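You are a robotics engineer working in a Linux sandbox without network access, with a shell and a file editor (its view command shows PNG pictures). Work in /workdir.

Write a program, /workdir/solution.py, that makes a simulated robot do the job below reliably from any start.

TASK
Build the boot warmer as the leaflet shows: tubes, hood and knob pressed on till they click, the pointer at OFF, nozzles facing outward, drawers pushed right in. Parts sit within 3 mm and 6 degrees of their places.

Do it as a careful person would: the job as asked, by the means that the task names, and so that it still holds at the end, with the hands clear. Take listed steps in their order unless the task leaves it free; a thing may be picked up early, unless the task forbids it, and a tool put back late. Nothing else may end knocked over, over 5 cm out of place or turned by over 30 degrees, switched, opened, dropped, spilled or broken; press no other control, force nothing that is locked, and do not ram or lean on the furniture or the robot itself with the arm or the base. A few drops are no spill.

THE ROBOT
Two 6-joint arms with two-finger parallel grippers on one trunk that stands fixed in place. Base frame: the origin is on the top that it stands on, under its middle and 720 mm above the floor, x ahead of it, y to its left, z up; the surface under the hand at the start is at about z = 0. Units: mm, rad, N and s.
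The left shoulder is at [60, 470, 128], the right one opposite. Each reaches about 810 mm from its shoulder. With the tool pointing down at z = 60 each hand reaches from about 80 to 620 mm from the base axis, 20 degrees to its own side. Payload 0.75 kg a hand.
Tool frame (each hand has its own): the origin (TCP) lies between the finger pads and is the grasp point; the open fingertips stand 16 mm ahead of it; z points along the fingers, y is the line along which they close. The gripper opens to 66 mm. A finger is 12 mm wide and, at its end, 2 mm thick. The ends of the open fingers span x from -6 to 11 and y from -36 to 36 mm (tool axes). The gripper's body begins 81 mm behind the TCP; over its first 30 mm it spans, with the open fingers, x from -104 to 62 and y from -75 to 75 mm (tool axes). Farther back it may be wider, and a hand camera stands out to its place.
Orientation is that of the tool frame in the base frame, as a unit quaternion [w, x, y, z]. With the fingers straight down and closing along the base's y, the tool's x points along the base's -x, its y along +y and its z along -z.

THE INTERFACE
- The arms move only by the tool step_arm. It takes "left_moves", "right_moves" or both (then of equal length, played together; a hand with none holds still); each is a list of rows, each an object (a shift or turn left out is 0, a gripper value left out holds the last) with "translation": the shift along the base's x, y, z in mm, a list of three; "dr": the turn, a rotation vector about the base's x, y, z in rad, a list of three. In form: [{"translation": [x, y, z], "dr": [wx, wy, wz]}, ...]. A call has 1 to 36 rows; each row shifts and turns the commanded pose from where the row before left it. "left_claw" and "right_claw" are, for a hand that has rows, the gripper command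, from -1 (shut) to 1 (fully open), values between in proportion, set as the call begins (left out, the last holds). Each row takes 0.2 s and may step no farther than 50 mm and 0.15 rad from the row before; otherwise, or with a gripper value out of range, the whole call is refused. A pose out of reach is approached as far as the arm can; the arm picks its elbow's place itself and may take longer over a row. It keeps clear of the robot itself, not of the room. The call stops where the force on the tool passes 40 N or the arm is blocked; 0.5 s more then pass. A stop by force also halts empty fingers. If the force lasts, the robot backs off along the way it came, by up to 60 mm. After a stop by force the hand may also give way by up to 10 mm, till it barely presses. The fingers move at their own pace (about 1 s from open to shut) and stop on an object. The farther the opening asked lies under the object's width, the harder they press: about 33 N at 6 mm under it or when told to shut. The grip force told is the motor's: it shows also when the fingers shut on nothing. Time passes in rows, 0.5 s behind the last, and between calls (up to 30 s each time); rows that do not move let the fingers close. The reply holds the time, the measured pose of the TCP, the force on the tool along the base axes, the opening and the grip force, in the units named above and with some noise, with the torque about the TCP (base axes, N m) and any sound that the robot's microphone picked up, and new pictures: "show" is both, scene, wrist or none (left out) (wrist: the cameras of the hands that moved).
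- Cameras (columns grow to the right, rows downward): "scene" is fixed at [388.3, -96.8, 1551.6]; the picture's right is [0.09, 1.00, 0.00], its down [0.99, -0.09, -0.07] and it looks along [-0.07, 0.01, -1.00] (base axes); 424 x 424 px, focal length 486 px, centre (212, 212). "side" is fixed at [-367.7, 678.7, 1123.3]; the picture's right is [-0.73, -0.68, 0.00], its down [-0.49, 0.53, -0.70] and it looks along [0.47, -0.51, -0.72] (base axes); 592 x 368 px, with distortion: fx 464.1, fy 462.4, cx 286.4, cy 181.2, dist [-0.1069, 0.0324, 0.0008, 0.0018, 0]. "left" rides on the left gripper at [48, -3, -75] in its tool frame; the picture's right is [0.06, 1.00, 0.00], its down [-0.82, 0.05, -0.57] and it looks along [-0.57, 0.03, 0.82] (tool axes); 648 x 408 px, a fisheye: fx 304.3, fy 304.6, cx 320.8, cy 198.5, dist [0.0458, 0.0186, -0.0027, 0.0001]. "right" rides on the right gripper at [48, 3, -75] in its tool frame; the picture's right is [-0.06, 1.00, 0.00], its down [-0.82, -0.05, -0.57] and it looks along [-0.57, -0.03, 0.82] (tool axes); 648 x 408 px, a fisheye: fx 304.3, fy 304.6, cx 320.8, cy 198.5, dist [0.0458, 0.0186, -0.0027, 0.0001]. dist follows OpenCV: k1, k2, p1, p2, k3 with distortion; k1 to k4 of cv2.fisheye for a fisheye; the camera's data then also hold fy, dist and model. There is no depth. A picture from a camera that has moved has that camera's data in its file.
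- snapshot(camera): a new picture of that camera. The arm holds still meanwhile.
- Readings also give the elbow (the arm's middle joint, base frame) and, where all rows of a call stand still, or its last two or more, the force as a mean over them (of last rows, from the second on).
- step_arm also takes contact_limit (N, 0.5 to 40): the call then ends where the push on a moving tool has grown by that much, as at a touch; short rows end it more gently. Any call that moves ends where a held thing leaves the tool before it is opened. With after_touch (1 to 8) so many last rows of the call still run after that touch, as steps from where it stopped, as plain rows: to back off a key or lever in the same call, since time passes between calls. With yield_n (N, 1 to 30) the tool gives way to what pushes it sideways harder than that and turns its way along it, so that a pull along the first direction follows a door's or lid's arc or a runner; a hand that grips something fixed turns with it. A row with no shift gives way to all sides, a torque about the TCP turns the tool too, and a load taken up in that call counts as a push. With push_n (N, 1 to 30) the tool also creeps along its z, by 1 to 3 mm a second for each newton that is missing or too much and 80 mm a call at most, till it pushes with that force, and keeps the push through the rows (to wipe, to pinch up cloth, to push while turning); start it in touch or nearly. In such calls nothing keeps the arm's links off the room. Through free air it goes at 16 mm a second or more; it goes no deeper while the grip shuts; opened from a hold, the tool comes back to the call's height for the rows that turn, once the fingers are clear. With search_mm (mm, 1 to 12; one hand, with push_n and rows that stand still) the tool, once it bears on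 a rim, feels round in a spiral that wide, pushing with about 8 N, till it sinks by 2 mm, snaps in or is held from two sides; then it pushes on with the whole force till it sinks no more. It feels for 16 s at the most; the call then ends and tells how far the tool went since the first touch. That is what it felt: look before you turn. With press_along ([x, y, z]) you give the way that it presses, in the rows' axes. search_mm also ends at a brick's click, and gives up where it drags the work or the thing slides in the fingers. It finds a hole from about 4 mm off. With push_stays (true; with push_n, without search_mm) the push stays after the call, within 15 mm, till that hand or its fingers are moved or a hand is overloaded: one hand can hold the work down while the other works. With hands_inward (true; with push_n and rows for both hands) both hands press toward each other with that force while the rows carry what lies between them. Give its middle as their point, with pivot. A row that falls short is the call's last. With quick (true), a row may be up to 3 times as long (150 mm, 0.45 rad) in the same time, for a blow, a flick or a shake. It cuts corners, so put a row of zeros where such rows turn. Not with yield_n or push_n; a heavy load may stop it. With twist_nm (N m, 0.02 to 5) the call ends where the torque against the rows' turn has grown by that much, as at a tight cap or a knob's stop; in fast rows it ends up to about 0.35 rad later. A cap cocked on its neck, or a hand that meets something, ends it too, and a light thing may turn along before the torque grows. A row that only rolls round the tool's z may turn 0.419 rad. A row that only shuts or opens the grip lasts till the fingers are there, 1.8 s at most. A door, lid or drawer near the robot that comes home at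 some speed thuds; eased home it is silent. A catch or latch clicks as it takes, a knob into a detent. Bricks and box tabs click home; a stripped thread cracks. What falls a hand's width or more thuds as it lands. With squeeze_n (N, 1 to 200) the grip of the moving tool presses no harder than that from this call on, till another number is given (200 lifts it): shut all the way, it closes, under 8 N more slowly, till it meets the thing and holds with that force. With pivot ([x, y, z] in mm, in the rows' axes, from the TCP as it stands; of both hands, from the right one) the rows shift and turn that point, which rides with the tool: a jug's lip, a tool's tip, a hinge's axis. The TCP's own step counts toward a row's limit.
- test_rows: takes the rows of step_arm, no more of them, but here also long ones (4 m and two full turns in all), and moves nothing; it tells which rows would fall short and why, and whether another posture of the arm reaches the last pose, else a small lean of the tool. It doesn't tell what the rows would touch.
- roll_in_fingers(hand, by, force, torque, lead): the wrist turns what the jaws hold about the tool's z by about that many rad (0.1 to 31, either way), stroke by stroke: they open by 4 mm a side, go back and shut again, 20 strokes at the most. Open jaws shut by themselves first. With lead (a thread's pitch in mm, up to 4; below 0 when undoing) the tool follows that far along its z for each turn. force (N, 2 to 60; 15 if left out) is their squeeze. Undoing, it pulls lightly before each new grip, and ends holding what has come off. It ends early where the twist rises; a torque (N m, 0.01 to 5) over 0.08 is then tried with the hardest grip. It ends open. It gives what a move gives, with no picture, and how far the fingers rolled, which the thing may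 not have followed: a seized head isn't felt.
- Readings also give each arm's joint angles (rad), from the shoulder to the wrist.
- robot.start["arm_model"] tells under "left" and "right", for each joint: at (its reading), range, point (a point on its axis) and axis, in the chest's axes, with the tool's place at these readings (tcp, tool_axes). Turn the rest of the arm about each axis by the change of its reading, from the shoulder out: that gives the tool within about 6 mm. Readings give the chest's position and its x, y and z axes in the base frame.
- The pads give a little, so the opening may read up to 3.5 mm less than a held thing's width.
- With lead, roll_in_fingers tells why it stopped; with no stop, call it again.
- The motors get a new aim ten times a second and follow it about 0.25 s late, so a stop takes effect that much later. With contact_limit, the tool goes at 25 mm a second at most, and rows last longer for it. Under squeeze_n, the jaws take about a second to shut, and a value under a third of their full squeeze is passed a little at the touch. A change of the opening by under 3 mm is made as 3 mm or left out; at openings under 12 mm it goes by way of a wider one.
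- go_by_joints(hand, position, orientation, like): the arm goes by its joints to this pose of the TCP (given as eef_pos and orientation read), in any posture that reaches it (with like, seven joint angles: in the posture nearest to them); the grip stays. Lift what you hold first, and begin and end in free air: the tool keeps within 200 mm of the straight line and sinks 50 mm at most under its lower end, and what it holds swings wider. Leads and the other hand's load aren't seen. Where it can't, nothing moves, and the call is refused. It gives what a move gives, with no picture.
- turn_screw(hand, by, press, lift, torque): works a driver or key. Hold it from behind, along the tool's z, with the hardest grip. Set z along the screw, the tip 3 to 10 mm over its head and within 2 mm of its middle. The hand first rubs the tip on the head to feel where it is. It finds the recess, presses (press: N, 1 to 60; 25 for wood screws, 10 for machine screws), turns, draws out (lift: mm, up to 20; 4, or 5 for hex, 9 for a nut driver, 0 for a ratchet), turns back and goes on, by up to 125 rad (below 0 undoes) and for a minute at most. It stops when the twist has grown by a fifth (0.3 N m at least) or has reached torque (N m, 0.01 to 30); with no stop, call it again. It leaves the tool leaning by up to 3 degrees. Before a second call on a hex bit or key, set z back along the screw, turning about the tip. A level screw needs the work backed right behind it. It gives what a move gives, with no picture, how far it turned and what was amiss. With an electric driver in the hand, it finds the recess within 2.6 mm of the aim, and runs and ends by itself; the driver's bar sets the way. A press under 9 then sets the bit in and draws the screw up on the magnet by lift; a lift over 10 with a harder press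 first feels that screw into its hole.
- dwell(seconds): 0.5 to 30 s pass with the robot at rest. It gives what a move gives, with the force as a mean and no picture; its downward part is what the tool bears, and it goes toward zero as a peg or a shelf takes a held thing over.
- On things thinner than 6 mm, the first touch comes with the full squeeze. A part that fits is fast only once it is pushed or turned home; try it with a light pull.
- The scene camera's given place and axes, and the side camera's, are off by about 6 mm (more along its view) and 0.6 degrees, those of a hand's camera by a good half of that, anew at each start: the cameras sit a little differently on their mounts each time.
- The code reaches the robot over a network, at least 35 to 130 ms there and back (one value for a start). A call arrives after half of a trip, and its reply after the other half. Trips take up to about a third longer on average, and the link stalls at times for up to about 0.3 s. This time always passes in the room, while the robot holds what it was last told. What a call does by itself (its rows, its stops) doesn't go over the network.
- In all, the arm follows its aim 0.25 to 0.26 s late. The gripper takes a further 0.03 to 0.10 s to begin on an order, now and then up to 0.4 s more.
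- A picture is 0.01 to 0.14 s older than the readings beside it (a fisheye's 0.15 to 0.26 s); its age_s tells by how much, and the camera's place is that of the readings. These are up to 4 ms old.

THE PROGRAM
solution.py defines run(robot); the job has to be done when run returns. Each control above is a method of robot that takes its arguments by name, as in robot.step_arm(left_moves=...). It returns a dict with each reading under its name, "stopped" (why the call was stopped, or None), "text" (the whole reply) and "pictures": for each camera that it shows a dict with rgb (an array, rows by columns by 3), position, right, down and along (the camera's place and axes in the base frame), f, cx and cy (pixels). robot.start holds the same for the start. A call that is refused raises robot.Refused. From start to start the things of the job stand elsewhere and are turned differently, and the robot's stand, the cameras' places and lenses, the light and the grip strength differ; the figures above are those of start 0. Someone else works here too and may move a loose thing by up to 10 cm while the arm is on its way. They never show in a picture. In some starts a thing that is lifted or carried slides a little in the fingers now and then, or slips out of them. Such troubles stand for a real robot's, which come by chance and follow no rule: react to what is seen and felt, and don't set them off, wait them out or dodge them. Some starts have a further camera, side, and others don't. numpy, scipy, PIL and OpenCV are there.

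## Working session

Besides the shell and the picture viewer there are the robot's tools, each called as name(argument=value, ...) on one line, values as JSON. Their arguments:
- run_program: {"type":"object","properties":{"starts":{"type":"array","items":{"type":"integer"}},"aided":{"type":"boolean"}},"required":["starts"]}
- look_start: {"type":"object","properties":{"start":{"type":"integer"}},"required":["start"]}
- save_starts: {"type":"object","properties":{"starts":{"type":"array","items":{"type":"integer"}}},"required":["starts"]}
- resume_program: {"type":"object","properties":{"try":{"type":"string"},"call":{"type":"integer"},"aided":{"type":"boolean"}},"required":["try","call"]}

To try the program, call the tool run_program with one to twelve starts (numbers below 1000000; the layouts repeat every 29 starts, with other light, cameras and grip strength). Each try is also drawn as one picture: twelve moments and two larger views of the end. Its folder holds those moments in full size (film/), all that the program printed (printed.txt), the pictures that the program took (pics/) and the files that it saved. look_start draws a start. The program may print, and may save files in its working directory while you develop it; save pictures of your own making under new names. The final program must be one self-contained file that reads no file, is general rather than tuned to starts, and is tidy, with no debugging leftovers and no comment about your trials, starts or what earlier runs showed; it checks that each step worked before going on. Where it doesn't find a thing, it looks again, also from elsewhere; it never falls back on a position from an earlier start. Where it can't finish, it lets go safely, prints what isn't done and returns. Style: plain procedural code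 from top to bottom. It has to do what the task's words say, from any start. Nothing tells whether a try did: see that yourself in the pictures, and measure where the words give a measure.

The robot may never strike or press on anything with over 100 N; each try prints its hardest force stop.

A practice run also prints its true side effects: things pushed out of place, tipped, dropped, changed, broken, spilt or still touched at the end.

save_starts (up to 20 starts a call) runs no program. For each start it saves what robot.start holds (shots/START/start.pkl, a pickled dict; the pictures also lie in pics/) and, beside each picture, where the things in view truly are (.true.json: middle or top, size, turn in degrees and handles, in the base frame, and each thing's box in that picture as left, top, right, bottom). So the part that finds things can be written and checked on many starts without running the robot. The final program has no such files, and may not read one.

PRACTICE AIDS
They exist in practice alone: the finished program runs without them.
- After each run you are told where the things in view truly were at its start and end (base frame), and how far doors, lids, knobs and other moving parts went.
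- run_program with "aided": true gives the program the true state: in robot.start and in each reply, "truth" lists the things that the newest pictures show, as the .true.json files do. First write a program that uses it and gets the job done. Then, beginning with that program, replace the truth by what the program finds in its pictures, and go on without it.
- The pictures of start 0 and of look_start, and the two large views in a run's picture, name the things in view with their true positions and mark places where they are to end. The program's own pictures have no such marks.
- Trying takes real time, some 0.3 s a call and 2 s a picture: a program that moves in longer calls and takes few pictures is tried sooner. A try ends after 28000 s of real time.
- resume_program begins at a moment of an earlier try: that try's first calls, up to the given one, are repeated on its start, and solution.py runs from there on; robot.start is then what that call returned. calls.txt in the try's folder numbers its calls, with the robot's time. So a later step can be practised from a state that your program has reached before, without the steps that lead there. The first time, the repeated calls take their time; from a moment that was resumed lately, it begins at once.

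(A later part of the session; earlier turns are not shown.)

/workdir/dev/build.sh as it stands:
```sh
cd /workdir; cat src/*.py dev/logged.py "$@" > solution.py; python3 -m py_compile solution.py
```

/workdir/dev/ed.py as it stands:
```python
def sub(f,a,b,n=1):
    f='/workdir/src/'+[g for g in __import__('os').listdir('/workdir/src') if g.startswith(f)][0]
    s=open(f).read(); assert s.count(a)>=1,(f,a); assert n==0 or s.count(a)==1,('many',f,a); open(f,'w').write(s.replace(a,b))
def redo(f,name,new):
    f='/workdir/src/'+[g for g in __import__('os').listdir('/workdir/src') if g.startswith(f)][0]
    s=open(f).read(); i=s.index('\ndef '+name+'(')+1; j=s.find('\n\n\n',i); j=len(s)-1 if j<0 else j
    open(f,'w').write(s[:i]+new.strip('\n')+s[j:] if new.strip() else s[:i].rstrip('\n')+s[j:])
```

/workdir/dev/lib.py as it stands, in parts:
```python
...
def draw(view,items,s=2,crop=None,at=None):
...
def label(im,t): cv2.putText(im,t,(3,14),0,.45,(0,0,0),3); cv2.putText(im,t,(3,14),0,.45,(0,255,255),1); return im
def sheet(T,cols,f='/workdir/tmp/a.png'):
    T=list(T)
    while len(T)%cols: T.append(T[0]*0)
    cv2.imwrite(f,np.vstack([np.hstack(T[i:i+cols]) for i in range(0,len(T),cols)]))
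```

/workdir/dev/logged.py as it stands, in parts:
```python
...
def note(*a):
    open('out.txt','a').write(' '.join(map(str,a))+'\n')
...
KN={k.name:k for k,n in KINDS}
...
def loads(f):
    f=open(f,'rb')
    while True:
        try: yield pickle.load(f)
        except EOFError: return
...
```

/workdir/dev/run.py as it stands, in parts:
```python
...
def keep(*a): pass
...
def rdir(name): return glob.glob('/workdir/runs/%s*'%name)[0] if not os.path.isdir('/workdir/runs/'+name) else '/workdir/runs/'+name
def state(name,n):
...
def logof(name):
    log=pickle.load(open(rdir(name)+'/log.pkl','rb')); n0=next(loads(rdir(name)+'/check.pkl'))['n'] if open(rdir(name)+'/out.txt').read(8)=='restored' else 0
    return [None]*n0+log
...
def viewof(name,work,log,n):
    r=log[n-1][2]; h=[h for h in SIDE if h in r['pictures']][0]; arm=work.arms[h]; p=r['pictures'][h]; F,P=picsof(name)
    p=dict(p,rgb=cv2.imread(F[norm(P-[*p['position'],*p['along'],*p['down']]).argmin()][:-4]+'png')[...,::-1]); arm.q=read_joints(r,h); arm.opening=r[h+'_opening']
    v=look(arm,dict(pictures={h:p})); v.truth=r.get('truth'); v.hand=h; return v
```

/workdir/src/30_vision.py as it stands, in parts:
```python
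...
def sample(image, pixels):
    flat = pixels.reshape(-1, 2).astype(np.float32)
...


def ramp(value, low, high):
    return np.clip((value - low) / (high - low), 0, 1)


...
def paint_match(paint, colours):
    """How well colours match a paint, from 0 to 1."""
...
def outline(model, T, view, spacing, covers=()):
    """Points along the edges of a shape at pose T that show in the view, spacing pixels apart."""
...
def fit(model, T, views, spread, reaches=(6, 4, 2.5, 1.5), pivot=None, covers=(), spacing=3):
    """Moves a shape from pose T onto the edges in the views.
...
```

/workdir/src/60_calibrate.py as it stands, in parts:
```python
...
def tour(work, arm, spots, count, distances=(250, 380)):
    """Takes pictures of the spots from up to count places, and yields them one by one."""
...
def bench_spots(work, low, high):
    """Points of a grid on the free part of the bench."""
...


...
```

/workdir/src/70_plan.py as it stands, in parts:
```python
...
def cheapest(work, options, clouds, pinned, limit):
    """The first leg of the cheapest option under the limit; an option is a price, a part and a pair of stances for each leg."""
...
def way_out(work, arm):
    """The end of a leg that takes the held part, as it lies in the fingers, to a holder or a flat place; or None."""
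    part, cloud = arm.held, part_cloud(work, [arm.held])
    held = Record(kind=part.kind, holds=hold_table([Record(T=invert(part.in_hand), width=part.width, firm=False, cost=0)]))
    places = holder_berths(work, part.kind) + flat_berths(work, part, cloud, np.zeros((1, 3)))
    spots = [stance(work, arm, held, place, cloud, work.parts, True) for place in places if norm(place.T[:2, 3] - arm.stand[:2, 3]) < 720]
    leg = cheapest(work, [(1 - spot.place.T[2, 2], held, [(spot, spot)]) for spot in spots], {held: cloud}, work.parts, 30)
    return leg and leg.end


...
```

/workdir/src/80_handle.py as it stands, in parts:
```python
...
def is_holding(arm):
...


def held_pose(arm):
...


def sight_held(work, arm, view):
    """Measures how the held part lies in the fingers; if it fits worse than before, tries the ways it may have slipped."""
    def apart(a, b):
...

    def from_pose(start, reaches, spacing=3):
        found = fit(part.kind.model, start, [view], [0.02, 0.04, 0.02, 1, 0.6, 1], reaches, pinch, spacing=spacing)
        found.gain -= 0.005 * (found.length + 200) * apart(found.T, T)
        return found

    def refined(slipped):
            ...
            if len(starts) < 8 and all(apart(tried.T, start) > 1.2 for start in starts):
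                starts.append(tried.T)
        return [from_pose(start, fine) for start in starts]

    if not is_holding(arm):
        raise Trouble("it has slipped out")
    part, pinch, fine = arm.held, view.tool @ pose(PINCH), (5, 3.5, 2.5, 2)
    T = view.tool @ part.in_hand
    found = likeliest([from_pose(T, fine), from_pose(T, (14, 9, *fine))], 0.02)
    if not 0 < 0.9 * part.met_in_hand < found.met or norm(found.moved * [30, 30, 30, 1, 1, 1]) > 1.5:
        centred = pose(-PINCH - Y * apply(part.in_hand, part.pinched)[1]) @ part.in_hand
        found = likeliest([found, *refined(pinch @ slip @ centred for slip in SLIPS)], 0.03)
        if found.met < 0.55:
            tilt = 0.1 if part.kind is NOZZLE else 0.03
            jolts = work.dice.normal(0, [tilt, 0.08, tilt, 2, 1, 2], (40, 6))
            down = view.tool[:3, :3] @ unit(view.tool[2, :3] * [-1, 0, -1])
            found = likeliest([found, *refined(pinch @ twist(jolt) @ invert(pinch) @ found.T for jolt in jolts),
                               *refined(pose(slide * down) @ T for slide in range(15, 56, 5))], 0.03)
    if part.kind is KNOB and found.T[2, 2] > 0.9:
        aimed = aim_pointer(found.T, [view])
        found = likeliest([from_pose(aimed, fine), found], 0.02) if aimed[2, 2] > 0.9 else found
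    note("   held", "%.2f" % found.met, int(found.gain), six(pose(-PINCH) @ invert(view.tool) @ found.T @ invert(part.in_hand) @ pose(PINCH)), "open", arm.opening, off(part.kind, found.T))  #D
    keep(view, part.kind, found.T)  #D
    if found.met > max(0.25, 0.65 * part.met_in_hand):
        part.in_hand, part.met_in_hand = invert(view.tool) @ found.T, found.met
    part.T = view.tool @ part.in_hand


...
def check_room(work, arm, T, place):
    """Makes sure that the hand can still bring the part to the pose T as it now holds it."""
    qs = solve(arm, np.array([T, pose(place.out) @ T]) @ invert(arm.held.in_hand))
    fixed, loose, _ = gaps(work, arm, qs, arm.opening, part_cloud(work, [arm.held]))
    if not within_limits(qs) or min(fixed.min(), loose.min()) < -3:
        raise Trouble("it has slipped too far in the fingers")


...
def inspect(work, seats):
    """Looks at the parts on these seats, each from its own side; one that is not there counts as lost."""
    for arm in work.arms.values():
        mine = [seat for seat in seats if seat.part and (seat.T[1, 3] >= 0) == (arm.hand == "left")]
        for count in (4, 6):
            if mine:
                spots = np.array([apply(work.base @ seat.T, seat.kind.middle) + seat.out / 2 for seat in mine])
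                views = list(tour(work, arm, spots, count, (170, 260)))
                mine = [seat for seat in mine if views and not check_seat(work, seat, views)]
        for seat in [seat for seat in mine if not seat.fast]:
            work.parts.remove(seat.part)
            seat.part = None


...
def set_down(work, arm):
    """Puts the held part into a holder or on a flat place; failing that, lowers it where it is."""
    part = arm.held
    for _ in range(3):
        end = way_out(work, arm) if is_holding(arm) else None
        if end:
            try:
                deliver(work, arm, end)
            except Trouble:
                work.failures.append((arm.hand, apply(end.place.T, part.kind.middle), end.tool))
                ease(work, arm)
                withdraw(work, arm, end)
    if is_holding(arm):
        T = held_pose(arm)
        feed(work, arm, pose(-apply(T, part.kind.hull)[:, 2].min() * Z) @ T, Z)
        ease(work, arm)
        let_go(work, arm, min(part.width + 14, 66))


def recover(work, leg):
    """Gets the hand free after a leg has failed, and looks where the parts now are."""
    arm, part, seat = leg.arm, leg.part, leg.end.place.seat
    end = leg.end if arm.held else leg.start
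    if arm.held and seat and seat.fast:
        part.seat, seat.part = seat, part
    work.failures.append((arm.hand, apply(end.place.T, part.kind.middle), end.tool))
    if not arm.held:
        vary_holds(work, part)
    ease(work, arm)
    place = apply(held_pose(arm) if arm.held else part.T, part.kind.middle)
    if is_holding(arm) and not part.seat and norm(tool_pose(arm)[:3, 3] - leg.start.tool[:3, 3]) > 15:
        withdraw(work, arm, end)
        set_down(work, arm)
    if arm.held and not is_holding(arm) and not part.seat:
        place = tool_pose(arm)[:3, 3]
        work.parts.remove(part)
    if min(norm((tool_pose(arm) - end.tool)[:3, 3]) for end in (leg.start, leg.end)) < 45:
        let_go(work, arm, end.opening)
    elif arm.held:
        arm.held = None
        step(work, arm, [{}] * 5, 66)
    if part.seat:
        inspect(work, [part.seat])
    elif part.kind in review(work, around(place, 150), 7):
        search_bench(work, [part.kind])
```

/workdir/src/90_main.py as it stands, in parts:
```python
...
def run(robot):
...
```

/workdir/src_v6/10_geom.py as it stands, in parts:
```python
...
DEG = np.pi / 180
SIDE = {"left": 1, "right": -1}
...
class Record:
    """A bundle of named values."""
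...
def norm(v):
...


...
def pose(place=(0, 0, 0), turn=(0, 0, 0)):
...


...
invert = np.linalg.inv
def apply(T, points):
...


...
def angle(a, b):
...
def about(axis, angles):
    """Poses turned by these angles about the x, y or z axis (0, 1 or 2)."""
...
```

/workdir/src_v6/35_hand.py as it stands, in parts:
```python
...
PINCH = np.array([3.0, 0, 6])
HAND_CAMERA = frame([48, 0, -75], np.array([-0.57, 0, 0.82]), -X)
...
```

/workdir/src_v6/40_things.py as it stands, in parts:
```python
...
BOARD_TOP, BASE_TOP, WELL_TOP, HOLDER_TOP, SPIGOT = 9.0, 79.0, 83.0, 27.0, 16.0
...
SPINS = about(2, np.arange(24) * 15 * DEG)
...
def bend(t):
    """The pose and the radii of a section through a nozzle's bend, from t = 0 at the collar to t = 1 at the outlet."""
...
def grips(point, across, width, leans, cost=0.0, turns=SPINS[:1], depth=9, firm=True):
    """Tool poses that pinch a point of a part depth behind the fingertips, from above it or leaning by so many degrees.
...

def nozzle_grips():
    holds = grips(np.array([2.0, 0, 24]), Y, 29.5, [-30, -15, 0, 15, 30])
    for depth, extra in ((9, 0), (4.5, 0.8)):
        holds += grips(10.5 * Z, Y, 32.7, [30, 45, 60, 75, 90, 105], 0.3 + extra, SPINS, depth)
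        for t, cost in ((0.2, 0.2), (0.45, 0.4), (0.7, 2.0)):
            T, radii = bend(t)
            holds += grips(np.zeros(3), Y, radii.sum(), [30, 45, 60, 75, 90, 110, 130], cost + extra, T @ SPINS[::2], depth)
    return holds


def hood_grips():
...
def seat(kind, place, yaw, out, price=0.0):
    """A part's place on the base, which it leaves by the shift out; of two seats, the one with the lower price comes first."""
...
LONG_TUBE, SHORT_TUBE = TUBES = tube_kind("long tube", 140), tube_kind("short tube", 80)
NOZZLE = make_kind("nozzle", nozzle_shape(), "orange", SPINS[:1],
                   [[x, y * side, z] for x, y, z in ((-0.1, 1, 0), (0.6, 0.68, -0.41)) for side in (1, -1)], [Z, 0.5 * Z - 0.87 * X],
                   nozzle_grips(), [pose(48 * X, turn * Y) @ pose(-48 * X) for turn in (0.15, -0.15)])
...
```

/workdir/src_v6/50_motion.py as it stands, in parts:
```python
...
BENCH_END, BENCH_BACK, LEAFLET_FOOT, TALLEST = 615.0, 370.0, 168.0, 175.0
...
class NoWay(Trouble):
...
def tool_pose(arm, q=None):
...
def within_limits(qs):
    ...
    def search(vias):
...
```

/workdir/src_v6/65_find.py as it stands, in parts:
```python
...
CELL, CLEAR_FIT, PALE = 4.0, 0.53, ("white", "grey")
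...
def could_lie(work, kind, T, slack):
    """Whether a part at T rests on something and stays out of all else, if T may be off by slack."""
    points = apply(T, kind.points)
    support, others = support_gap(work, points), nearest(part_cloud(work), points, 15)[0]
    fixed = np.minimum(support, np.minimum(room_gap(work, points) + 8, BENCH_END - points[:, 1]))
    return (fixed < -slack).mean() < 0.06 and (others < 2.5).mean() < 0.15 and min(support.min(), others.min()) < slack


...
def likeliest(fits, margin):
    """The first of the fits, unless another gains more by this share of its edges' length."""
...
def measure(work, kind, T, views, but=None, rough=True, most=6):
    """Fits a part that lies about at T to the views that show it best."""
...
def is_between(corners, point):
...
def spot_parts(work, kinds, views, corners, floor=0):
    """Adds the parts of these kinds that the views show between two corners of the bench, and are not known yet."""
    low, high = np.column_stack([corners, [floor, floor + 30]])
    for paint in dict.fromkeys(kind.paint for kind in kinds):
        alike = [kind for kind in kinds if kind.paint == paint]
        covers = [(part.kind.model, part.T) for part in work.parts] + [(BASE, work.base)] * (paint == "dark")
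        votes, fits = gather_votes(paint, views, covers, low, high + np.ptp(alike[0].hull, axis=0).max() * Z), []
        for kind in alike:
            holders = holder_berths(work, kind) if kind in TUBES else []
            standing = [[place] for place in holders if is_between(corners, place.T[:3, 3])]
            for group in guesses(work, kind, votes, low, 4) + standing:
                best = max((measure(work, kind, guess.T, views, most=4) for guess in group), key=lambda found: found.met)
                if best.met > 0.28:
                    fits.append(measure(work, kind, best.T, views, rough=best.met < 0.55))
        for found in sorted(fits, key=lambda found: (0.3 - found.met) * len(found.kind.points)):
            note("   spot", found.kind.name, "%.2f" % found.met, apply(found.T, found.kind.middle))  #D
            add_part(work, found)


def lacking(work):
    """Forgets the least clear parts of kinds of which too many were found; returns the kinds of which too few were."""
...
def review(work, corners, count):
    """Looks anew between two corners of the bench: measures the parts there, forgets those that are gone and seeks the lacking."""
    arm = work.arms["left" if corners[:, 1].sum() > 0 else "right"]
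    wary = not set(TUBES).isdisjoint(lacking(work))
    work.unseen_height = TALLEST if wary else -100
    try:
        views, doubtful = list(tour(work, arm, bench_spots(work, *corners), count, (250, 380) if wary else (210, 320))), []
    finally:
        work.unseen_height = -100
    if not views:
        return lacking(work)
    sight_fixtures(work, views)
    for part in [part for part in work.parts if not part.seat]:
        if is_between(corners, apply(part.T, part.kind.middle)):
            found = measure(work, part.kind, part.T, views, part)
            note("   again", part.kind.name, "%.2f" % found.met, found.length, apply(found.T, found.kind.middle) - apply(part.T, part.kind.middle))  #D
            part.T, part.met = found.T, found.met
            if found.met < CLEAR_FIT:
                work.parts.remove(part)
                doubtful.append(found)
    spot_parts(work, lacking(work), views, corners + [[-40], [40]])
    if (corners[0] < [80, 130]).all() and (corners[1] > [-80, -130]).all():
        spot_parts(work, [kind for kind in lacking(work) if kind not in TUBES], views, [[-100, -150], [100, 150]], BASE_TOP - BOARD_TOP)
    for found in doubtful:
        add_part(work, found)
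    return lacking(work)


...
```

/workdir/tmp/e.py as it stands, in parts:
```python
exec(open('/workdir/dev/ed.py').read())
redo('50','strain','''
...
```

View /workdir/tmp/a.png

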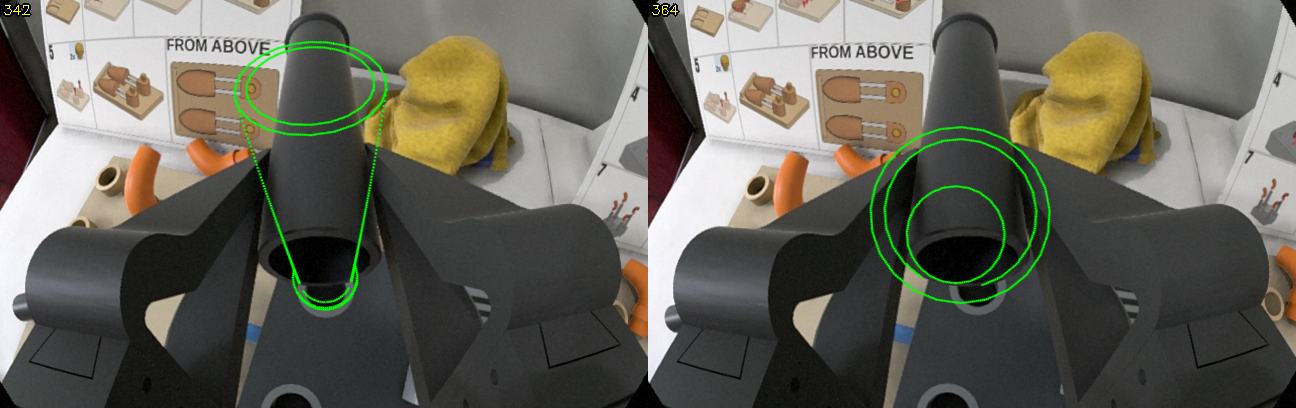

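```bash
cd /workdir; cp -r src src_v7; cat > tmp/e1.py <<'E'
exec(open('/workdir/dev/ed.py').read())
sub('40','''def nozzle_grips():
    holds =''','''def nozzle_grips():
    """Round the collar or the bend; grips in which the outlet hides the collar from the camera cost more."""
    holds =''')
sub('40','''cost + extra, T @ SPINS[::2], depth)
    return holds''','''cost + extra, T @ SPINS[::2], depth)
    for hold in holds:
        hold.cost += 3 * ramp(angle(apply(hold.T, HAND_CAMERA[:3, 3]), bend(1)[0][:3, 3]), 0.4, 0.15)
    return holds''')
sub('65','''    """Adds the parts of these kinds that the views show between two corners of the bench, and are not known yet."""
''','''    """Adds the parts of these kinds that the views show between two corners of the bench, and are not known yet.

    The best fits come first, with an allowance for long tubes, since a short tube fits on a long one nearly as well.
    """
''')
sub('65','key=lambda found: (0.3 - found.met) * len(found.kind.points))','key=lambda found: -found.met * (1.1 if found.kind is LONG_TUBE else 1))')
sub('65','''    return (fixed < -slack).mean() < 0.06 and (others < 2.5).mean() < 0.15 and min(support.min(), others.min()) < slack''',
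'''    overlap = (others < 2.5) & (kind.points[:, 2] > -1)
    return (fixed < -slack).mean() < 0.06 and overlap.mean() < 0.15 and min(support.min(), others.min()) < slack''')
sub('65','"""Whether a part at T rests on something and stays out of all else, if T may be off by slack."""','"""Whether a part at T rests on something and, but for its spigot, stays out of all else, if T may be off by slack."""')
sub('65','''    wary = not set(TUBES).isdisjoint(lacking(work))
    work.unseen_height = TALLEST if wary else -100
    try:
        views, doubtful = list(tour(work, arm, bench_spots(work, *corners), count, (250, 380) if wary else (210, 320))), []
''','''    wary, spots = not set(TUBES).isdisjoint(lacking(work)), bench_spots(work, *corners)
    loose = [part for part in work.parts if not part.seat and is_between(corners, apply(part.T, part.kind.middle))]
    high = [apply(part.T, part.kind.middle) for part in loose if part.T[2, 3] > BASE_TOP] * (len(spots) // 3)
    work.unseen_height = TALLEST if wary else -100
    try:
        views, doubtful = list(tour(work, arm, np.vstack([spots, *high]), count, (250, 380) if wary else (210, 320))), []
''')
sub('65','''    for part in [part for part in work.parts if not part.seat]:
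        if is_between(corners, apply(part.T, part.kind.middle)):
            found = measure(work, part.kind, part.T, views, part)
            note("   again", part.kind.name, "%.2f" % found.met, found.length, apply(found.T, found.kind.middle) - apply(part.T, part.kind.middle))  #D
            part.T, part.met = found.T, found.met
            if found.met < CLEAR_FIT:
                work.parts.remove(part)
                doubtful.append(found)
''','''    for part in loose:
        found = measure(work, part.kind, part.T, views, part)
        note("   again", part.kind.name, "%.2f" % found.met, found.length, apply(found.T, found.kind.middle) - apply(part.T, part.kind.middle))  #D
        part.T, part.met = found.T, found.met
        if found.met < CLEAR_FIT:
            work.parts.remove(part)
            doubtful.append(found)
''')
sub('70','''    leg = cheapest(work, [(1 - spot.place.T[2, 2], held, [(spot, spot)]) for spot in spots], {held: cloud}, work.parts, 30)
''','''    options = [(1 - spot.place.T[2, 2] + 4 * spot.place.holder, held, [(spot, spot)]) for spot in spots]
    leg = cheapest(work, options, {held: cloud}, work.parts, 30)
''')
sub('70','to a holder or a flat place; or None.','to a flat place or else a holder; or None.')
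sub('80','''                               *refined(pose(slide * down) @ T for slide in range(15, 56, 5))], 0.03)
''','''                               *refined(pose(slide * down) @ T for slide in range(15, 56, 5))], 0.03)
        if found.met < 0.35:
            found = likeliest([found, *refined(pinch @ swing @ centred for swing in SWINGS)], 0.1)
''')
sub('80','''PECKS =''','''SWINGS = about(1, np.outer([1, -1], np.arange(30, 111, 5)).ravel() * DEG)
PECKS =''')
sub('80','''    if not within_limits(qs) or min(fixed.min(), loose.min()) < -3:
''','''    if not within_limits(qs) or min(fixed.min(), loose.min()) < -3 or angle(held_pose(arm)[:3, 2], T[:3, 2]) > 0.6:
''')
sub('80','''    """Looks at the parts on these seats, each from its own side; one that is not there counts as lost."""''',
'''    """Looks at the parts on these seats, each from its own side.

    One that is not seen there counts as lost; a nozzle counts as loose, so that the arms still keep clear of its place.
    """''')
sub('80','''            work.parts.remove(seat.part)
            seat.part = None
''','''            if seat.kind is not NOZZLE:
                work.parts.remove(seat.part)
            seat.part.seat, seat.part = None, None
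''')
sub('80','''    if arm.held and seat and seat.fast:
        part.seat, seat.part = seat, part
''','''    if arm.held and seat and (seat.fast or (not is_holding(arm) and norm((tool_pose(arm) - end.tool)[:3, 3]) < 25)):
        part.seat, seat.part, part.T = seat, part, end.place.T @ end.turn
''')
sub('80','"""Puts the held part into a holder or on a flat place; failing','"""Puts the held part on a flat place or into a holder; failing')
E
python3 tmp/e1.py; sh dev/build.sh; grep -n "def angle" -A3 src/10_geom.py; sed -n 1,200p dev/logged.py | head -90
```

```text
78:def angle(a, b):
79-    return np.arccos(np.clip(unit(a) @ unit(b), -1, 1))
80-
81-


import pickle,time,traceback,os,glob,resource
np.set_printoptions(precision=1,suppress=True,linewidth=200)
STATE={}
def note(*a):
    open('out.txt','a').write(' '.join(map(str,a))+'\n')
def six(T): return untwist(T)*[57.3,57.3,57.3,1,1,1]
def off(kind,T):
    r=STATE['robot']; ts=r.truth; w=r.work
    B=[t for t in r.truth0 if 'board' in t['name']]
    if not B: return ''
    c=apply(T,kind.middle)+[*B[0]['centre'][:2],0]
    ts=[t for t in ts if kind.name.split()[-1] in t['name'] and kind.name.split()[0] in t['name']]
    if not ts: return 'truth?'
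    t=min(ts,key=lambda t:norm(t['centre']-c)); return 'err%s yaw %.0f/%.0f tilt %.0f/%.0f'%(c-t['centre'],np.degrees(np.arctan2(T[1,0],T[0,0])),t['yaw'],np.degrees(np.arccos(np.clip(T[2,2],-1,1))),t['tilt'])
def keep(view,what,T):
    r=STATE['robot']; name=getattr(what,'name',None) or ('board' if what is BOARD else 'base')
    pickle.dump(dict(n=r.n,name=name,T=T,camera=view.camera,tool=view.tool,opening=view.opening,lens=view.lens,jpg=cv2.imencode('.png',np.clip(view.colour*170,0,255).astype(np.uint8))[1] if False else None,
        pic=r.pics,truth=r.truth,base=r.work.base,parts=[(p.kind.name,p.T) for p in r.work.parts]),open('keep.pkl','ab'))
KN={k.name:k for k,n in KINDS}
def checkpoint(work):
    d=dict(n=work.robot.n,time=work.robot.last['time'],arms={h:dict(vars(a),held=None) for h,a in work.arms.items()},parts=[(p.kind.name,p.T,p.met,work.seats.index(p.seat) if p.seat else None) for p in work.parts],
        rest={k:getattr(work,k) for k in ('board','base','mast','unseen_height','failures')},seats=[(s.fast,s.misfit,s.mended) for s in work.seats],truth0=work.robot.truth0,q=[work.robot.last[h+'_eef_pos'] for h in SIDE])
    pickle.dump(d,open('check.pkl','ab'))
def loads(f):
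    f=open(f,'rb')
    while True:
        try: yield pickle.load(f)
        except EOFError: return
def restore(work):
    st=work.robot.start
    if st['time']<1: return False
    best=None
    for f in sorted(glob.glob('/workdir/runs/*/check.pkl')):
        for d in loads(f):
            e=abs(d['time']-st['time'])+np.abs(np.array(d['q'])-[st[h+'_eef_pos'] for h in SIDE]).sum()
            if best is None or e<=best[0]: best=e,d,f
    e,d,f=best; note('restored',f,d['n'],e)
    work.arms={h:Record(**{'casts':[],**a}) for h,a in d['arms'].items()}; vars(work).update(d['rest']); work.robot.truth0=d['truth0']; work.robot.n=d['n']
    for n,T,met,k in d['parts']:
        p=Record(kind=KN[n],holds=KN[n].holds,T=T,met=met,seat=None if k is None else work.seats[k]); work.parts.append(p)
        if p.seat: p.seat.part=p; p.seat.fast=p.seat.clicks
    for s,v in zip(work.seats,d.get('seats',[])): s.fast,s.misfit,s.mended=v
    take_readings(work,st); return True
def finish(work):
    r=work.robot; note('END #%d t=%.0f cpu=%.0f mem=%.0f'%(r.n,r.last['time'],time.process_time(),resource.getrusage(0).ru_maxrss/1e3),[s.kind.name for s in work.seats if not s.part])
    pickle.dump(r.log,open('log.pkl','wb'))
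class Logged:
    def __init__(s,robot):
        s.robot=robot; s.start=robot.start; s.Refused=robot.Refused; s.log=[]; s.n=0; s.last=robot.start; s.pics=0; s.truth=s.truth0=robot.start.get('truth',[]); STATE['robot']=s
    def __getattr__(s,name):
        def f(**k):
            r=getattr(s.robot,name)(**k); s.n+=1; r2=dict(r)
            if 'time' in r: s.last=r
            if r.get('pictures'): s.pics+=1; s.truth=r.get('truth',[])
            if not s.truth0 or not any('board' in t['name'] for t in s.truth0): s.truth0=s.truth
            r2['pictures']={c:dict(p,rgb=None) for c,p in r.get('pictures',{}).items()}
            s.log.append((name,k,r2))
            extra=[l for l in r['text'].split('\n') if not l.startswith(('left','right','time','chest','stop','hardest','taken','scene','side','pictures','head pan')) and l.strip()]
            if extra or r['stopped']: note('   #%d'%s.n,r['stopped'],str(extra)[:200])
            return r
        return f
```

```bash
cd /workdir; export OMP_NUM_THREADS=1 OPENBLAS_NUM_THREADS=1; cat > tmp/q7.py <<'E'
exec(open('/workdir/dev/run.py').read())
import time
name='032_start126'; log=logof(name); work=state(name,340); K=list(loads(rdir(name)+'/keep.pkl')); V=[]
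ks=[k for k in K if 331<k['n']<380 and k['name']=='long tube']
print([k['n'] for k in ks])
k0=ks[2]; 
for k in ks[3:6]:
    v=viewof(name,work,log,k['n']); arm=work.arms[v.hand]
    part=Record(kind=LONG_TUBE,in_hand=invert(k0['tool'])@k0['T'],met_in_hand=0.7,width=31); part.pinched=apply(LONG_TUBE.holds.grips[42],PINCH); arm.held=part
    t=time.time(); sight_held(work,arm,v); print(time.time()-t)
    V.append(draw(v,[(LONG_TUBE.model,part.T)],1))
sheet(V[:2],2)
E
python3 tmp/q7.py; sed -n 1234,1500p runs/032_start129/out.txt | grep -v "feed\|press\|eased\|head pan'\?, tilt[^']*'\]$" | cut -c1-150 | tail -95 | head -60
```

```text
[332, 334, 341, 342, 343, 364]
   held 0.12 -131 [ 0.1 -0.8  0.4 -0.4 -0.2 -0.7] open 30.4 
5.924577951431274
   held 0.19 -43 [  0.6   9.6   0.8 -10.8  -0.5 -14.5] open 30.4 
6.187270402908325
   held 0.21 -89 [  0.8  16.    6.5 -10.5  -4.  -13. ] open 30.4 
4.924799203872681
== #757 t=1556 nozzle right cost 12.1 grip 487 from [159.4 -98.5  18.1] to flat [ -43.  -257.7   32.9]
   seen 0.68 [-0.5  0.4 -0.4  0.1 -0.1  0. ] err[-0.5 -0.6  1.2] yaw 142/142 tilt 101/101
   seen 0.59 [-0.1 -0.6 -0.3 -0.2  0.   0.1] err[-0.7 -0.6  1.2] yaw 142/142 tilt 100/101
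   at [ 0.   0.1 -0.   0.6 -0.2 -0.3] [-1.9 -2.1 -0.1]
   shut 30.8 32.7 [-3.6 -3.4 -0.6]
   held 0.56 286 [-0.3  0.1  0.4  0.1  0.2  0.2] open 30.8 err[-0.2 -0.2  0.8] yaw 142/141 tilt 100/100
   held 0.55 338 [ 1.   0.8 -0.3 -0.   0.1  0.3] open 30.8 err[-0.6 -0.   0.2] yaw 76/75 tilt 114/114
   held 0.54 337 [ 0.3 -0.3 -0.1  0.   0.  -0.2] open 30.8 err[ 0.  -0.5  0.2] yaw 75/74 tilt 114/114
   mouth [0. 0.] [ 0.2 -0.1  5.6] [0.  0.1 2.1]
   left 0.56 err[-0.3 -0.2  1. ] yaw 75/73 tilt 115/115
== #783 t=1613 nozzle right cost 3.0 grip 469 from [ -17.3 -242.2   31. ] to seat [-43.  -93.8 159.7]
   seen 0.57 [ 1.4 -0.8 -0.2  0.2  0.6  1.3] err[-0.1  0.4  2.3] yaw 75/73 tilt 114/115
   seen 0.53 [-0.2  0.5 -0.3 -0.  -0.  -0.7] err[-0.1  0.4  1.7] yaw 74/73 tilt 114/115
   at [-0.2  0.2  0.3  0.3  0.4 -0.3] [-0.6 -1.1  1.2]
   shut 31.5 32.7 [2.  2.  8.8]
   held 0.57 304 [-0.2  0.6  0.3 -0.   0.8  0.2] open 31.5 err[-0.6  0.7  0.9] yaw 73/73 tilt 115/115
   held 0.18 -43 [-0.2 -0.1  0.1  0.  -0.1  0. ] open 31.5 err[ 0.3 -1.  -0.9] yaw -88/-88 tilt 3/2
   support 0.63 552 [ 0.  -0.2 -0.2 -0.4 -0.7 -0.2] 2
   held 0.18 -47 [-0.3 -0.2  0.1 -0.  -0.1  0.1] open 31.5 err[-0.4 -1.2 -0.5] yaw -90/-90 tilt 1/1
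   support 0.61 1323 [-0.  -0.3 -0.1 -0.4 -0.9 -0.2] 2
   mouth [0. 0.] [ 0.1  0.3 21.7] [-2.7 -0.5  0.4]
   support 0.69 1452 [ 0.  -0.1  0.  -0.  -1.  -0.3] 2
   placed nozzle 0.42 [-0.4  0.7  0.3 -0.9 -0.3 -0.2] err[-0.  -1.1 -0.2] yaw -90/-90 tilt 1/0
   support 0.67 1602 [ 0.1 -0.5 -0.1 -0.1  0.3  1.1] 2
   support 0.75 6432 [-0.1 -0.1 -0.1 -0.   0.  -0.1] 2
   support 0.37 2553 [ 0.   0.1 -0.  -0.6  0.7  0.7] 2
   support 0.66 7887 [-0.   0.1  0.   0.4  0.3 -0.1] 2
   support 0.59 2517 [ 0.1 -0.2  0.2  0.7  0.8  0.7] 2
   support 0.77 7893 [-0.1 -0.2  0.   0.5  0.2  0.1] 2
   support 0.44 2730 [-0.1 -0.1 -0.   0.1  0.3 -0.1] 2
   support 0.71 7506 [ 0.  -0.  -0.1  0.6  0.3  0. ] 2
   support 0.54 5184 [ 0.1  0.1 -0.1 -0.5 -0.2  0.7] 2
   support 0.80 7587 [-0.1 -0.1  0.   0.  -0.1 -0.1] 2
   support 0.07 3498 [-0.  -0.   0.2 -0.2  1.1  2.3] 1
   support 0.02 7512 [-0.2  0.2 -0.3  0.1  0.3 -0.8] 2
   support 0.28 7731 [ 0.2 -0.1 -0.1  0.6  0.2  1.4] 2
   support 0.28 7731 [ 0.2 -0.1 -0.1  0.6  0.2  1.4] 2
   support 0.10 3603 [-0.1 -0.4  0.   1.2  0.3  0.2] 1
   support 0.04 885 [ 0.  -0.   0.1  1.9  1.7 -0.1] 2
   support 0.13 7017 [ 0.2 -0.3 -0.1 -0.7  1.  -1.9] 1
   support 0.13 7017 [ 0.2 -0.3 -0.1 -0.7  1.  -1.9] 1
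   support 0.05 4173 [-0.2  0.1  0.   3.   5.5  2.7] 2
   support 0.05 2949 [-0.   0.1 -0.  -0.2  1.5 -2. ] 2
   support 0.26 7695 [  0.1  -0.2   0.1 -14.5  -0.1   0.4] 2
   support 0.26 7695 [  0.1  -0.2   0.1 -14.5  -0.1   0.4] 2
   support 0.11 2148 [-0.1 -0.3  0.3  0.6 -0.2  0.8] 2
   support 0.05 5376 [-0.  -0.  -0.1 -0.7  0.3  0.8] 2
   support 0.23 6057 [ 0.1 -1.1  0.3 -4.4  0.2 -7.7] 0
   support 0.23 6057 [ 0.1 -1.1  0.3 -4.4  0.2 -7.7] 0
   support 0.06 3564 [-0.2 -0.   0.2 -4.8  0.6 -3. ] 1
   support 0.03 4896 [-0.2 -0.   0.3  0.5  0.4 -3. ] 2
   support 0.18 7101 [ -0.7   0.4   0.8 -14.2   1.2  -1.3] 2
   support 0.18 7101 [ -0.7   0.4   0.8 -14.2   1.2  -1.3] 2
!! GAVE UP Traceback (most recent call last):
  File "solution.py", line 2171, in run
    fill(work, seats)
    ~~~~^^^^^^^^^^^^^
  File "solution.py", line 2143, in fill
    raise Trouble(f"the {kind.name} could not be fitted")
<run_path>.Trouble: the nozzle could not be fitted
```

View /workdir/tmp/a.png

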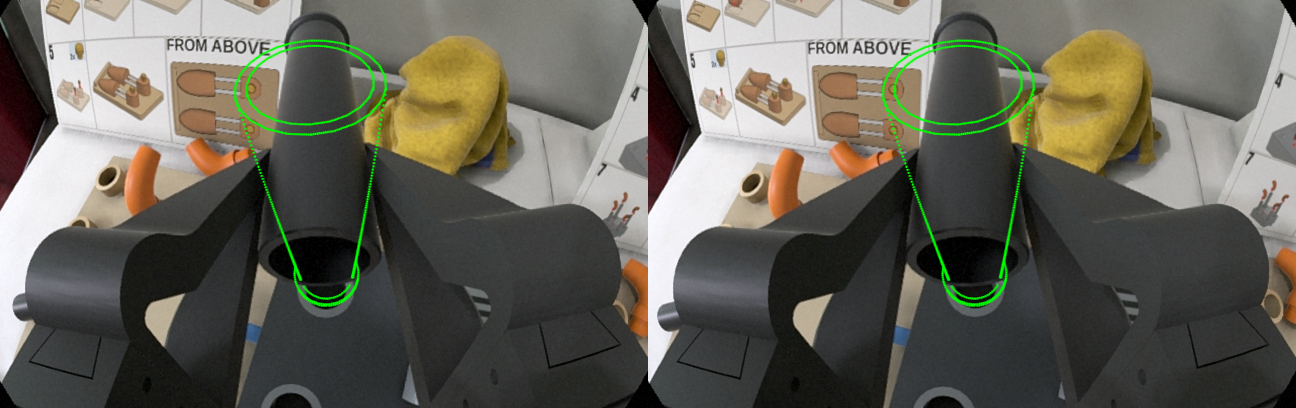

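```bash
cd /workdir; export OMP_NUM_THREADS=1 OPENBLAS_NUM_THREADS=1; python3 - <<'E'
exec(open('/workdir/dev/ed.py').read())
sub('80','(found.length + 200) * apart(found.T, T)','(found.length + 200) * min(apart(found.T, T), 30)')
sub('80','for swing in SWINGS)], 0.1)','for swing in SWINGS)], 0.05)')
E
sh dev/build.sh; python3 tmp/q7.py
```

```text
[332, 334, 341, 342, 343, 364]
   held 0.33 -27 [-1.6 83.4 -0.7 -0.8 -0.1 -0.7] open 30.4 
3.581374406814575
   held 0.19 -43 [  0.6   9.6   0.8 -10.8  -0.5 -14.5] open 30.4 
3.7796177864074707
   held 0.33 -13 [-1.4 83.1 -0.3 -0.5  0.  -1.1] open 30.4 
3.5719950199127197
```

View /workdir/tmp/a.png

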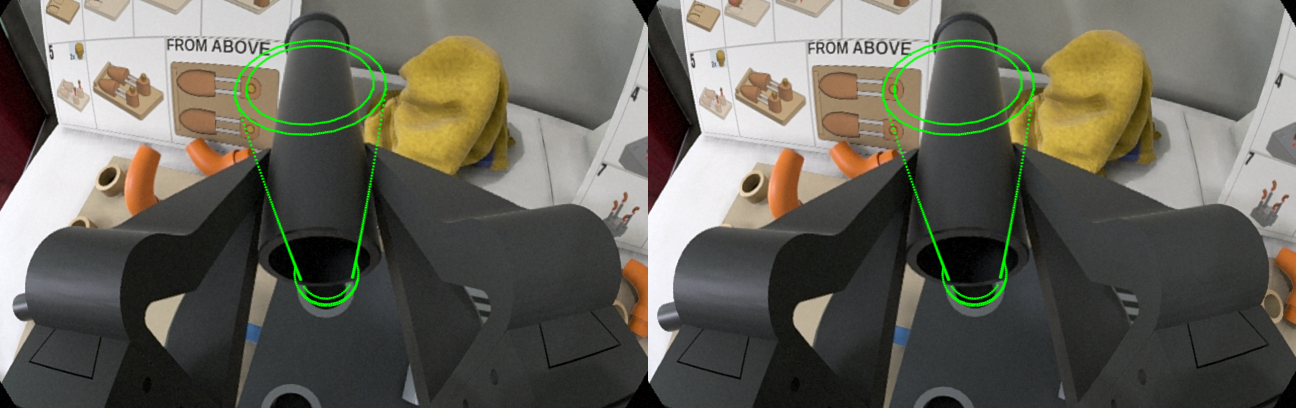

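```bash
cd /workdir; export OMP_NUM_THREADS=1 OPENBLAS_NUM_THREADS=1; python3 - <<'E'
exec(open('/workdir/dev/ed.py').read())
sub('80','    found = likeliest([from_pose(T, fine), from_pose(T, (14, 9, *fine))], 0.02)','    found = unmoved = likeliest([from_pose(T, fine), from_pose(T, (14, 9, *fine))], 0.02)')
sub('80','if found.met > max(0.25, 0.65 * part.met_in_hand):','if found.met > max(0.25, min(0.65 * part.met_in_hand, 2 * unmoved.met)):')
E
sh dev/build.sh; cat > tmp/q8.py <<'E'
exec(open('/workdir/dev/run.py').read())
def note(*a): pass
for d in sorted(glob.glob('runs/02[3-8]*')+glob.glob('runs/03*')):
    name=os.path.basename(d)
    if not os.path.exists(d+'/keep.pkl') or not os.path.exists(d+'/log.pkl'): continue
    import re
    if not re.search(r'held 0\.([012]|3[0-7])',open(d+'/out.txt').read()): continue
    log=logof(name); work=state(name,10**6); c=0
    for k in loads(d+'/keep.pkl'):
        if k['name'] not in KN or not log[k['n']-1][2].get('pictures'): continue
        kind=KN[k['name']]; r=log[k['n']-1][2]; h=[h for h in SIDE if h in r['pictures']][0]
        if not (r[h+'_grasp_force']>10 and r[h+'_opening']>8): continue
        v=viewof(name,work,log,k['n']); arm=work.arms[h]
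        f=fit(kind.model,k['T'],[v],[.05]*3+[2.5]*3,(2.5,2),pose(apply(k['T'],kind.middle)))
        if f.met<0.36 and c<4:
            c+=1
            part=Record(kind=kind,in_hand=invert(v.tool)@k['T'],met_in_hand=0.6,width=arm.opening+1); part.pinched=apply(invert(part.in_hand),PINCH); arm.held=part
            sight_held(work,arm,v); jump=norm(apply(part.T,kind.hull)-apply(k['T'],kind.hull)).mean()
            print(name,k['n'],kind.name,'%.2f -> %.2f jump %.1f'%(f.met,part.met_in_hand,jump),flush=True)
E
timeout 560 python3 tmp/q8.py
```

```text
023_start42 680 nozzle 0.35 -> 0.60 jump 0.0
023_start46 542 nozzle 0.25 -> 0.60 jump 0.0
023_start46 543 nozzle 0.25 -> 0.60 jump 0.0
023_start56 594 nozzle 0.35 -> 0.60 jump 0.0
024_start60 595 nozzle 0.22 -> 0.60 jump 0.0
024_start60 596 nozzle 0.23 -> 0.60 jump 0.0
024_start62 638 nozzle 0.33 -> 0.60 jump 0.0
024_start63 619 nozzle 0.18 -> 0.60 jump 0.0
024_start63 620 nozzle 0.15 -> 0.60 jump 0.0
024_start64 490 nozzle 0.21 -> 0.60 jump 0.0
024_start64 661 nozzle 0.17 -> 0.60 jump 0.0
024_start64 662 nozzle 0.16 -> 0.60 jump 0.0
024_start65 603 nozzle 0.32 -> 0.60 jump 0.0
024_start65 604 nozzle 0.34 -> 0.60 jump 0.0
025_start71 612 nozzle 0.35 -> 0.60 jump 0.0
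025_start71 732 nozzle 0.33 -> 0.60 jump 0.0
025_start71 733 nozzle 0.33 -> 0.60 jump 0.0
025_start73 386 long tube 0.35 -> 0.60 jump 0.0
025_start73 387 long tube 0.34 -> 0.60 jump 0.0
025_start74 698 nozzle 0.31 -> 0.60 jump 0.0
027_start100 606 nozzle 0.23 -> 0.60 jump 0.0
027_start100 607 nozzle 0.23 -> 0.60 jump 0.0
027_start100 667 nozzle 0.26 -> 0.60 jump 0.0
027_start100 668 nozzle 0.27 -> 0.60 jump 0.0
027_start102 423 long tube 0.35 -> 0.60 jump 0.0
027_start103 613 nozzle 0.34 -> 0.60 jump 0.0
027_start86 623 nozzle 0.25 -> 0.60 jump 0.0
027_start86 624 nozzle 0.26 -> 0.60 jump 0.0
027_start92 144 drawer 0.35 -> 0.60 jump 0.0
027_start94 657 nozzle 0.33 -> 0.60 jump 0.0
027_start94 658 nozzle 0.36 -> 0.60 jump 0.0
027_start99 332 knob 0.26 -> 0.60 jump 0.0
027_start99 333 knob 0.28 -> 0.60 jump 0.0
027_start99 456 nozzle 0.33 -> 0.40 jump 1.8
028_start115 659 nozzle 0.24 -> 0.60 jump 0.0
028_start115 660 nozzle 0.23 -> 0.60 jump 0.0
031_start118 379 long tube 0.34 -> 0.60 jump 0.0
031_start118 545 nozzle 0.22 -> 0.60 jump 0.0
031_start118 546 nozzle 0.22 -> 0.60 jump 0.0
031_start123 393 long tube 0.30 -> 0.62 jump 30.5
032_start111 605 long tube 0.33 -> 0.60 jump 0.0
032_start111 628 long tube 0.32 -> 0.60 jump 0.0
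032_start111 649 long tube 0.32 -> 0.60 jump 0.0
032_start111 669 long tube 0.32 -> 0.60 jump 0.0
032_start123 620 nozzle 0.36 -> 0.60 jump 0.0
032_start126 342 long tube 0.12 -> 0.60 jump 0.0
032_start126 343 long tube 0.18 -> 0.60 jump 0.0
032_start126 364 long tube 0.21 -> 0.60 jump 0.0
032_start126 386 long tube 0.21 -> 0.60 jump 0.0
032_start129 798 nozzle 0.18 -> 0.60 jump 0.0
032_start129 799 nozzle 0.17 -> 0.60 jump 0.0
```

```bash
cd /workdir; export OMP_NUM_THREADS=1 OPENBLAS_NUM_THREADS=1; python3 tmp/q7.py; cat > tmp/q9.py <<'E'
exec(open('/workdir/dev/run.py').read())
V=[]
np.set_printoptions(precision=2)
for name,n in [('032_start129',798),('031_start118',545),('028_start115',659),('027_start100',606),('024_start63',619),('024_start64',661)]:
    log=logof(name); work=state(name,10**6); k=[k for k in loads(rdir(name)+'/keep.pkl') if k['n']==n and k['name']=='nozzle'][0]
    v=viewof(name,work,log,n); line=outline(NOZZLE.model,k['T'],v,4)
    c=sample(v.colour,line.pixels-3*line.normal)[line.outer=='']
    print(name,np.percentile(c,[20,50,80],0).ravel(),paint_match('orange',c).mean())
    V.append(label(draw(v,[],1),name))
sheet(V,3)
E
python3 tmp/q9.py
```

```text
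[332, 334, 341, 342, 343, 364]
   held 0.33 -27 [-1.6 83.4 -0.7 -0.8 -0.1 -0.7] open 30.4 
3.222994804382324
   held 0.19 -43 [  0.6   9.6   0.8 -10.8  -0.5 -14.5] open 30.4 
3.03977370262146
   held 0.33 -13 [-1.4 83.1 -0.3 -0.5  0.  -1.1] open 30.4 
3.3728179931640625
032_start129 [0.24 0.12 0.05 0.36 0.23 0.18 0.42 0.32 0.27] 0.39363757
031_start118 [0.43 0.23 0.12 0.48 0.3  0.21 0.64 0.49 0.39] 0.56265944
028_start115 [0.26 0.14 0.06 0.4  0.26 0.21 0.49 0.33 0.28] 0.3987084
027_start100 [0.25 0.13 0.06 0.39 0.28 0.21 0.46 0.35 0.3 ] 0.3507146
024_start63 [0.23 0.14 0.06 0.34 0.21 0.14 0.45 0.29 0.22] 0.53231585
024_start64 [0.23 0.13 0.07 0.36 0.25 0.19 0.43 0.32 0.28] 0.36805573
```

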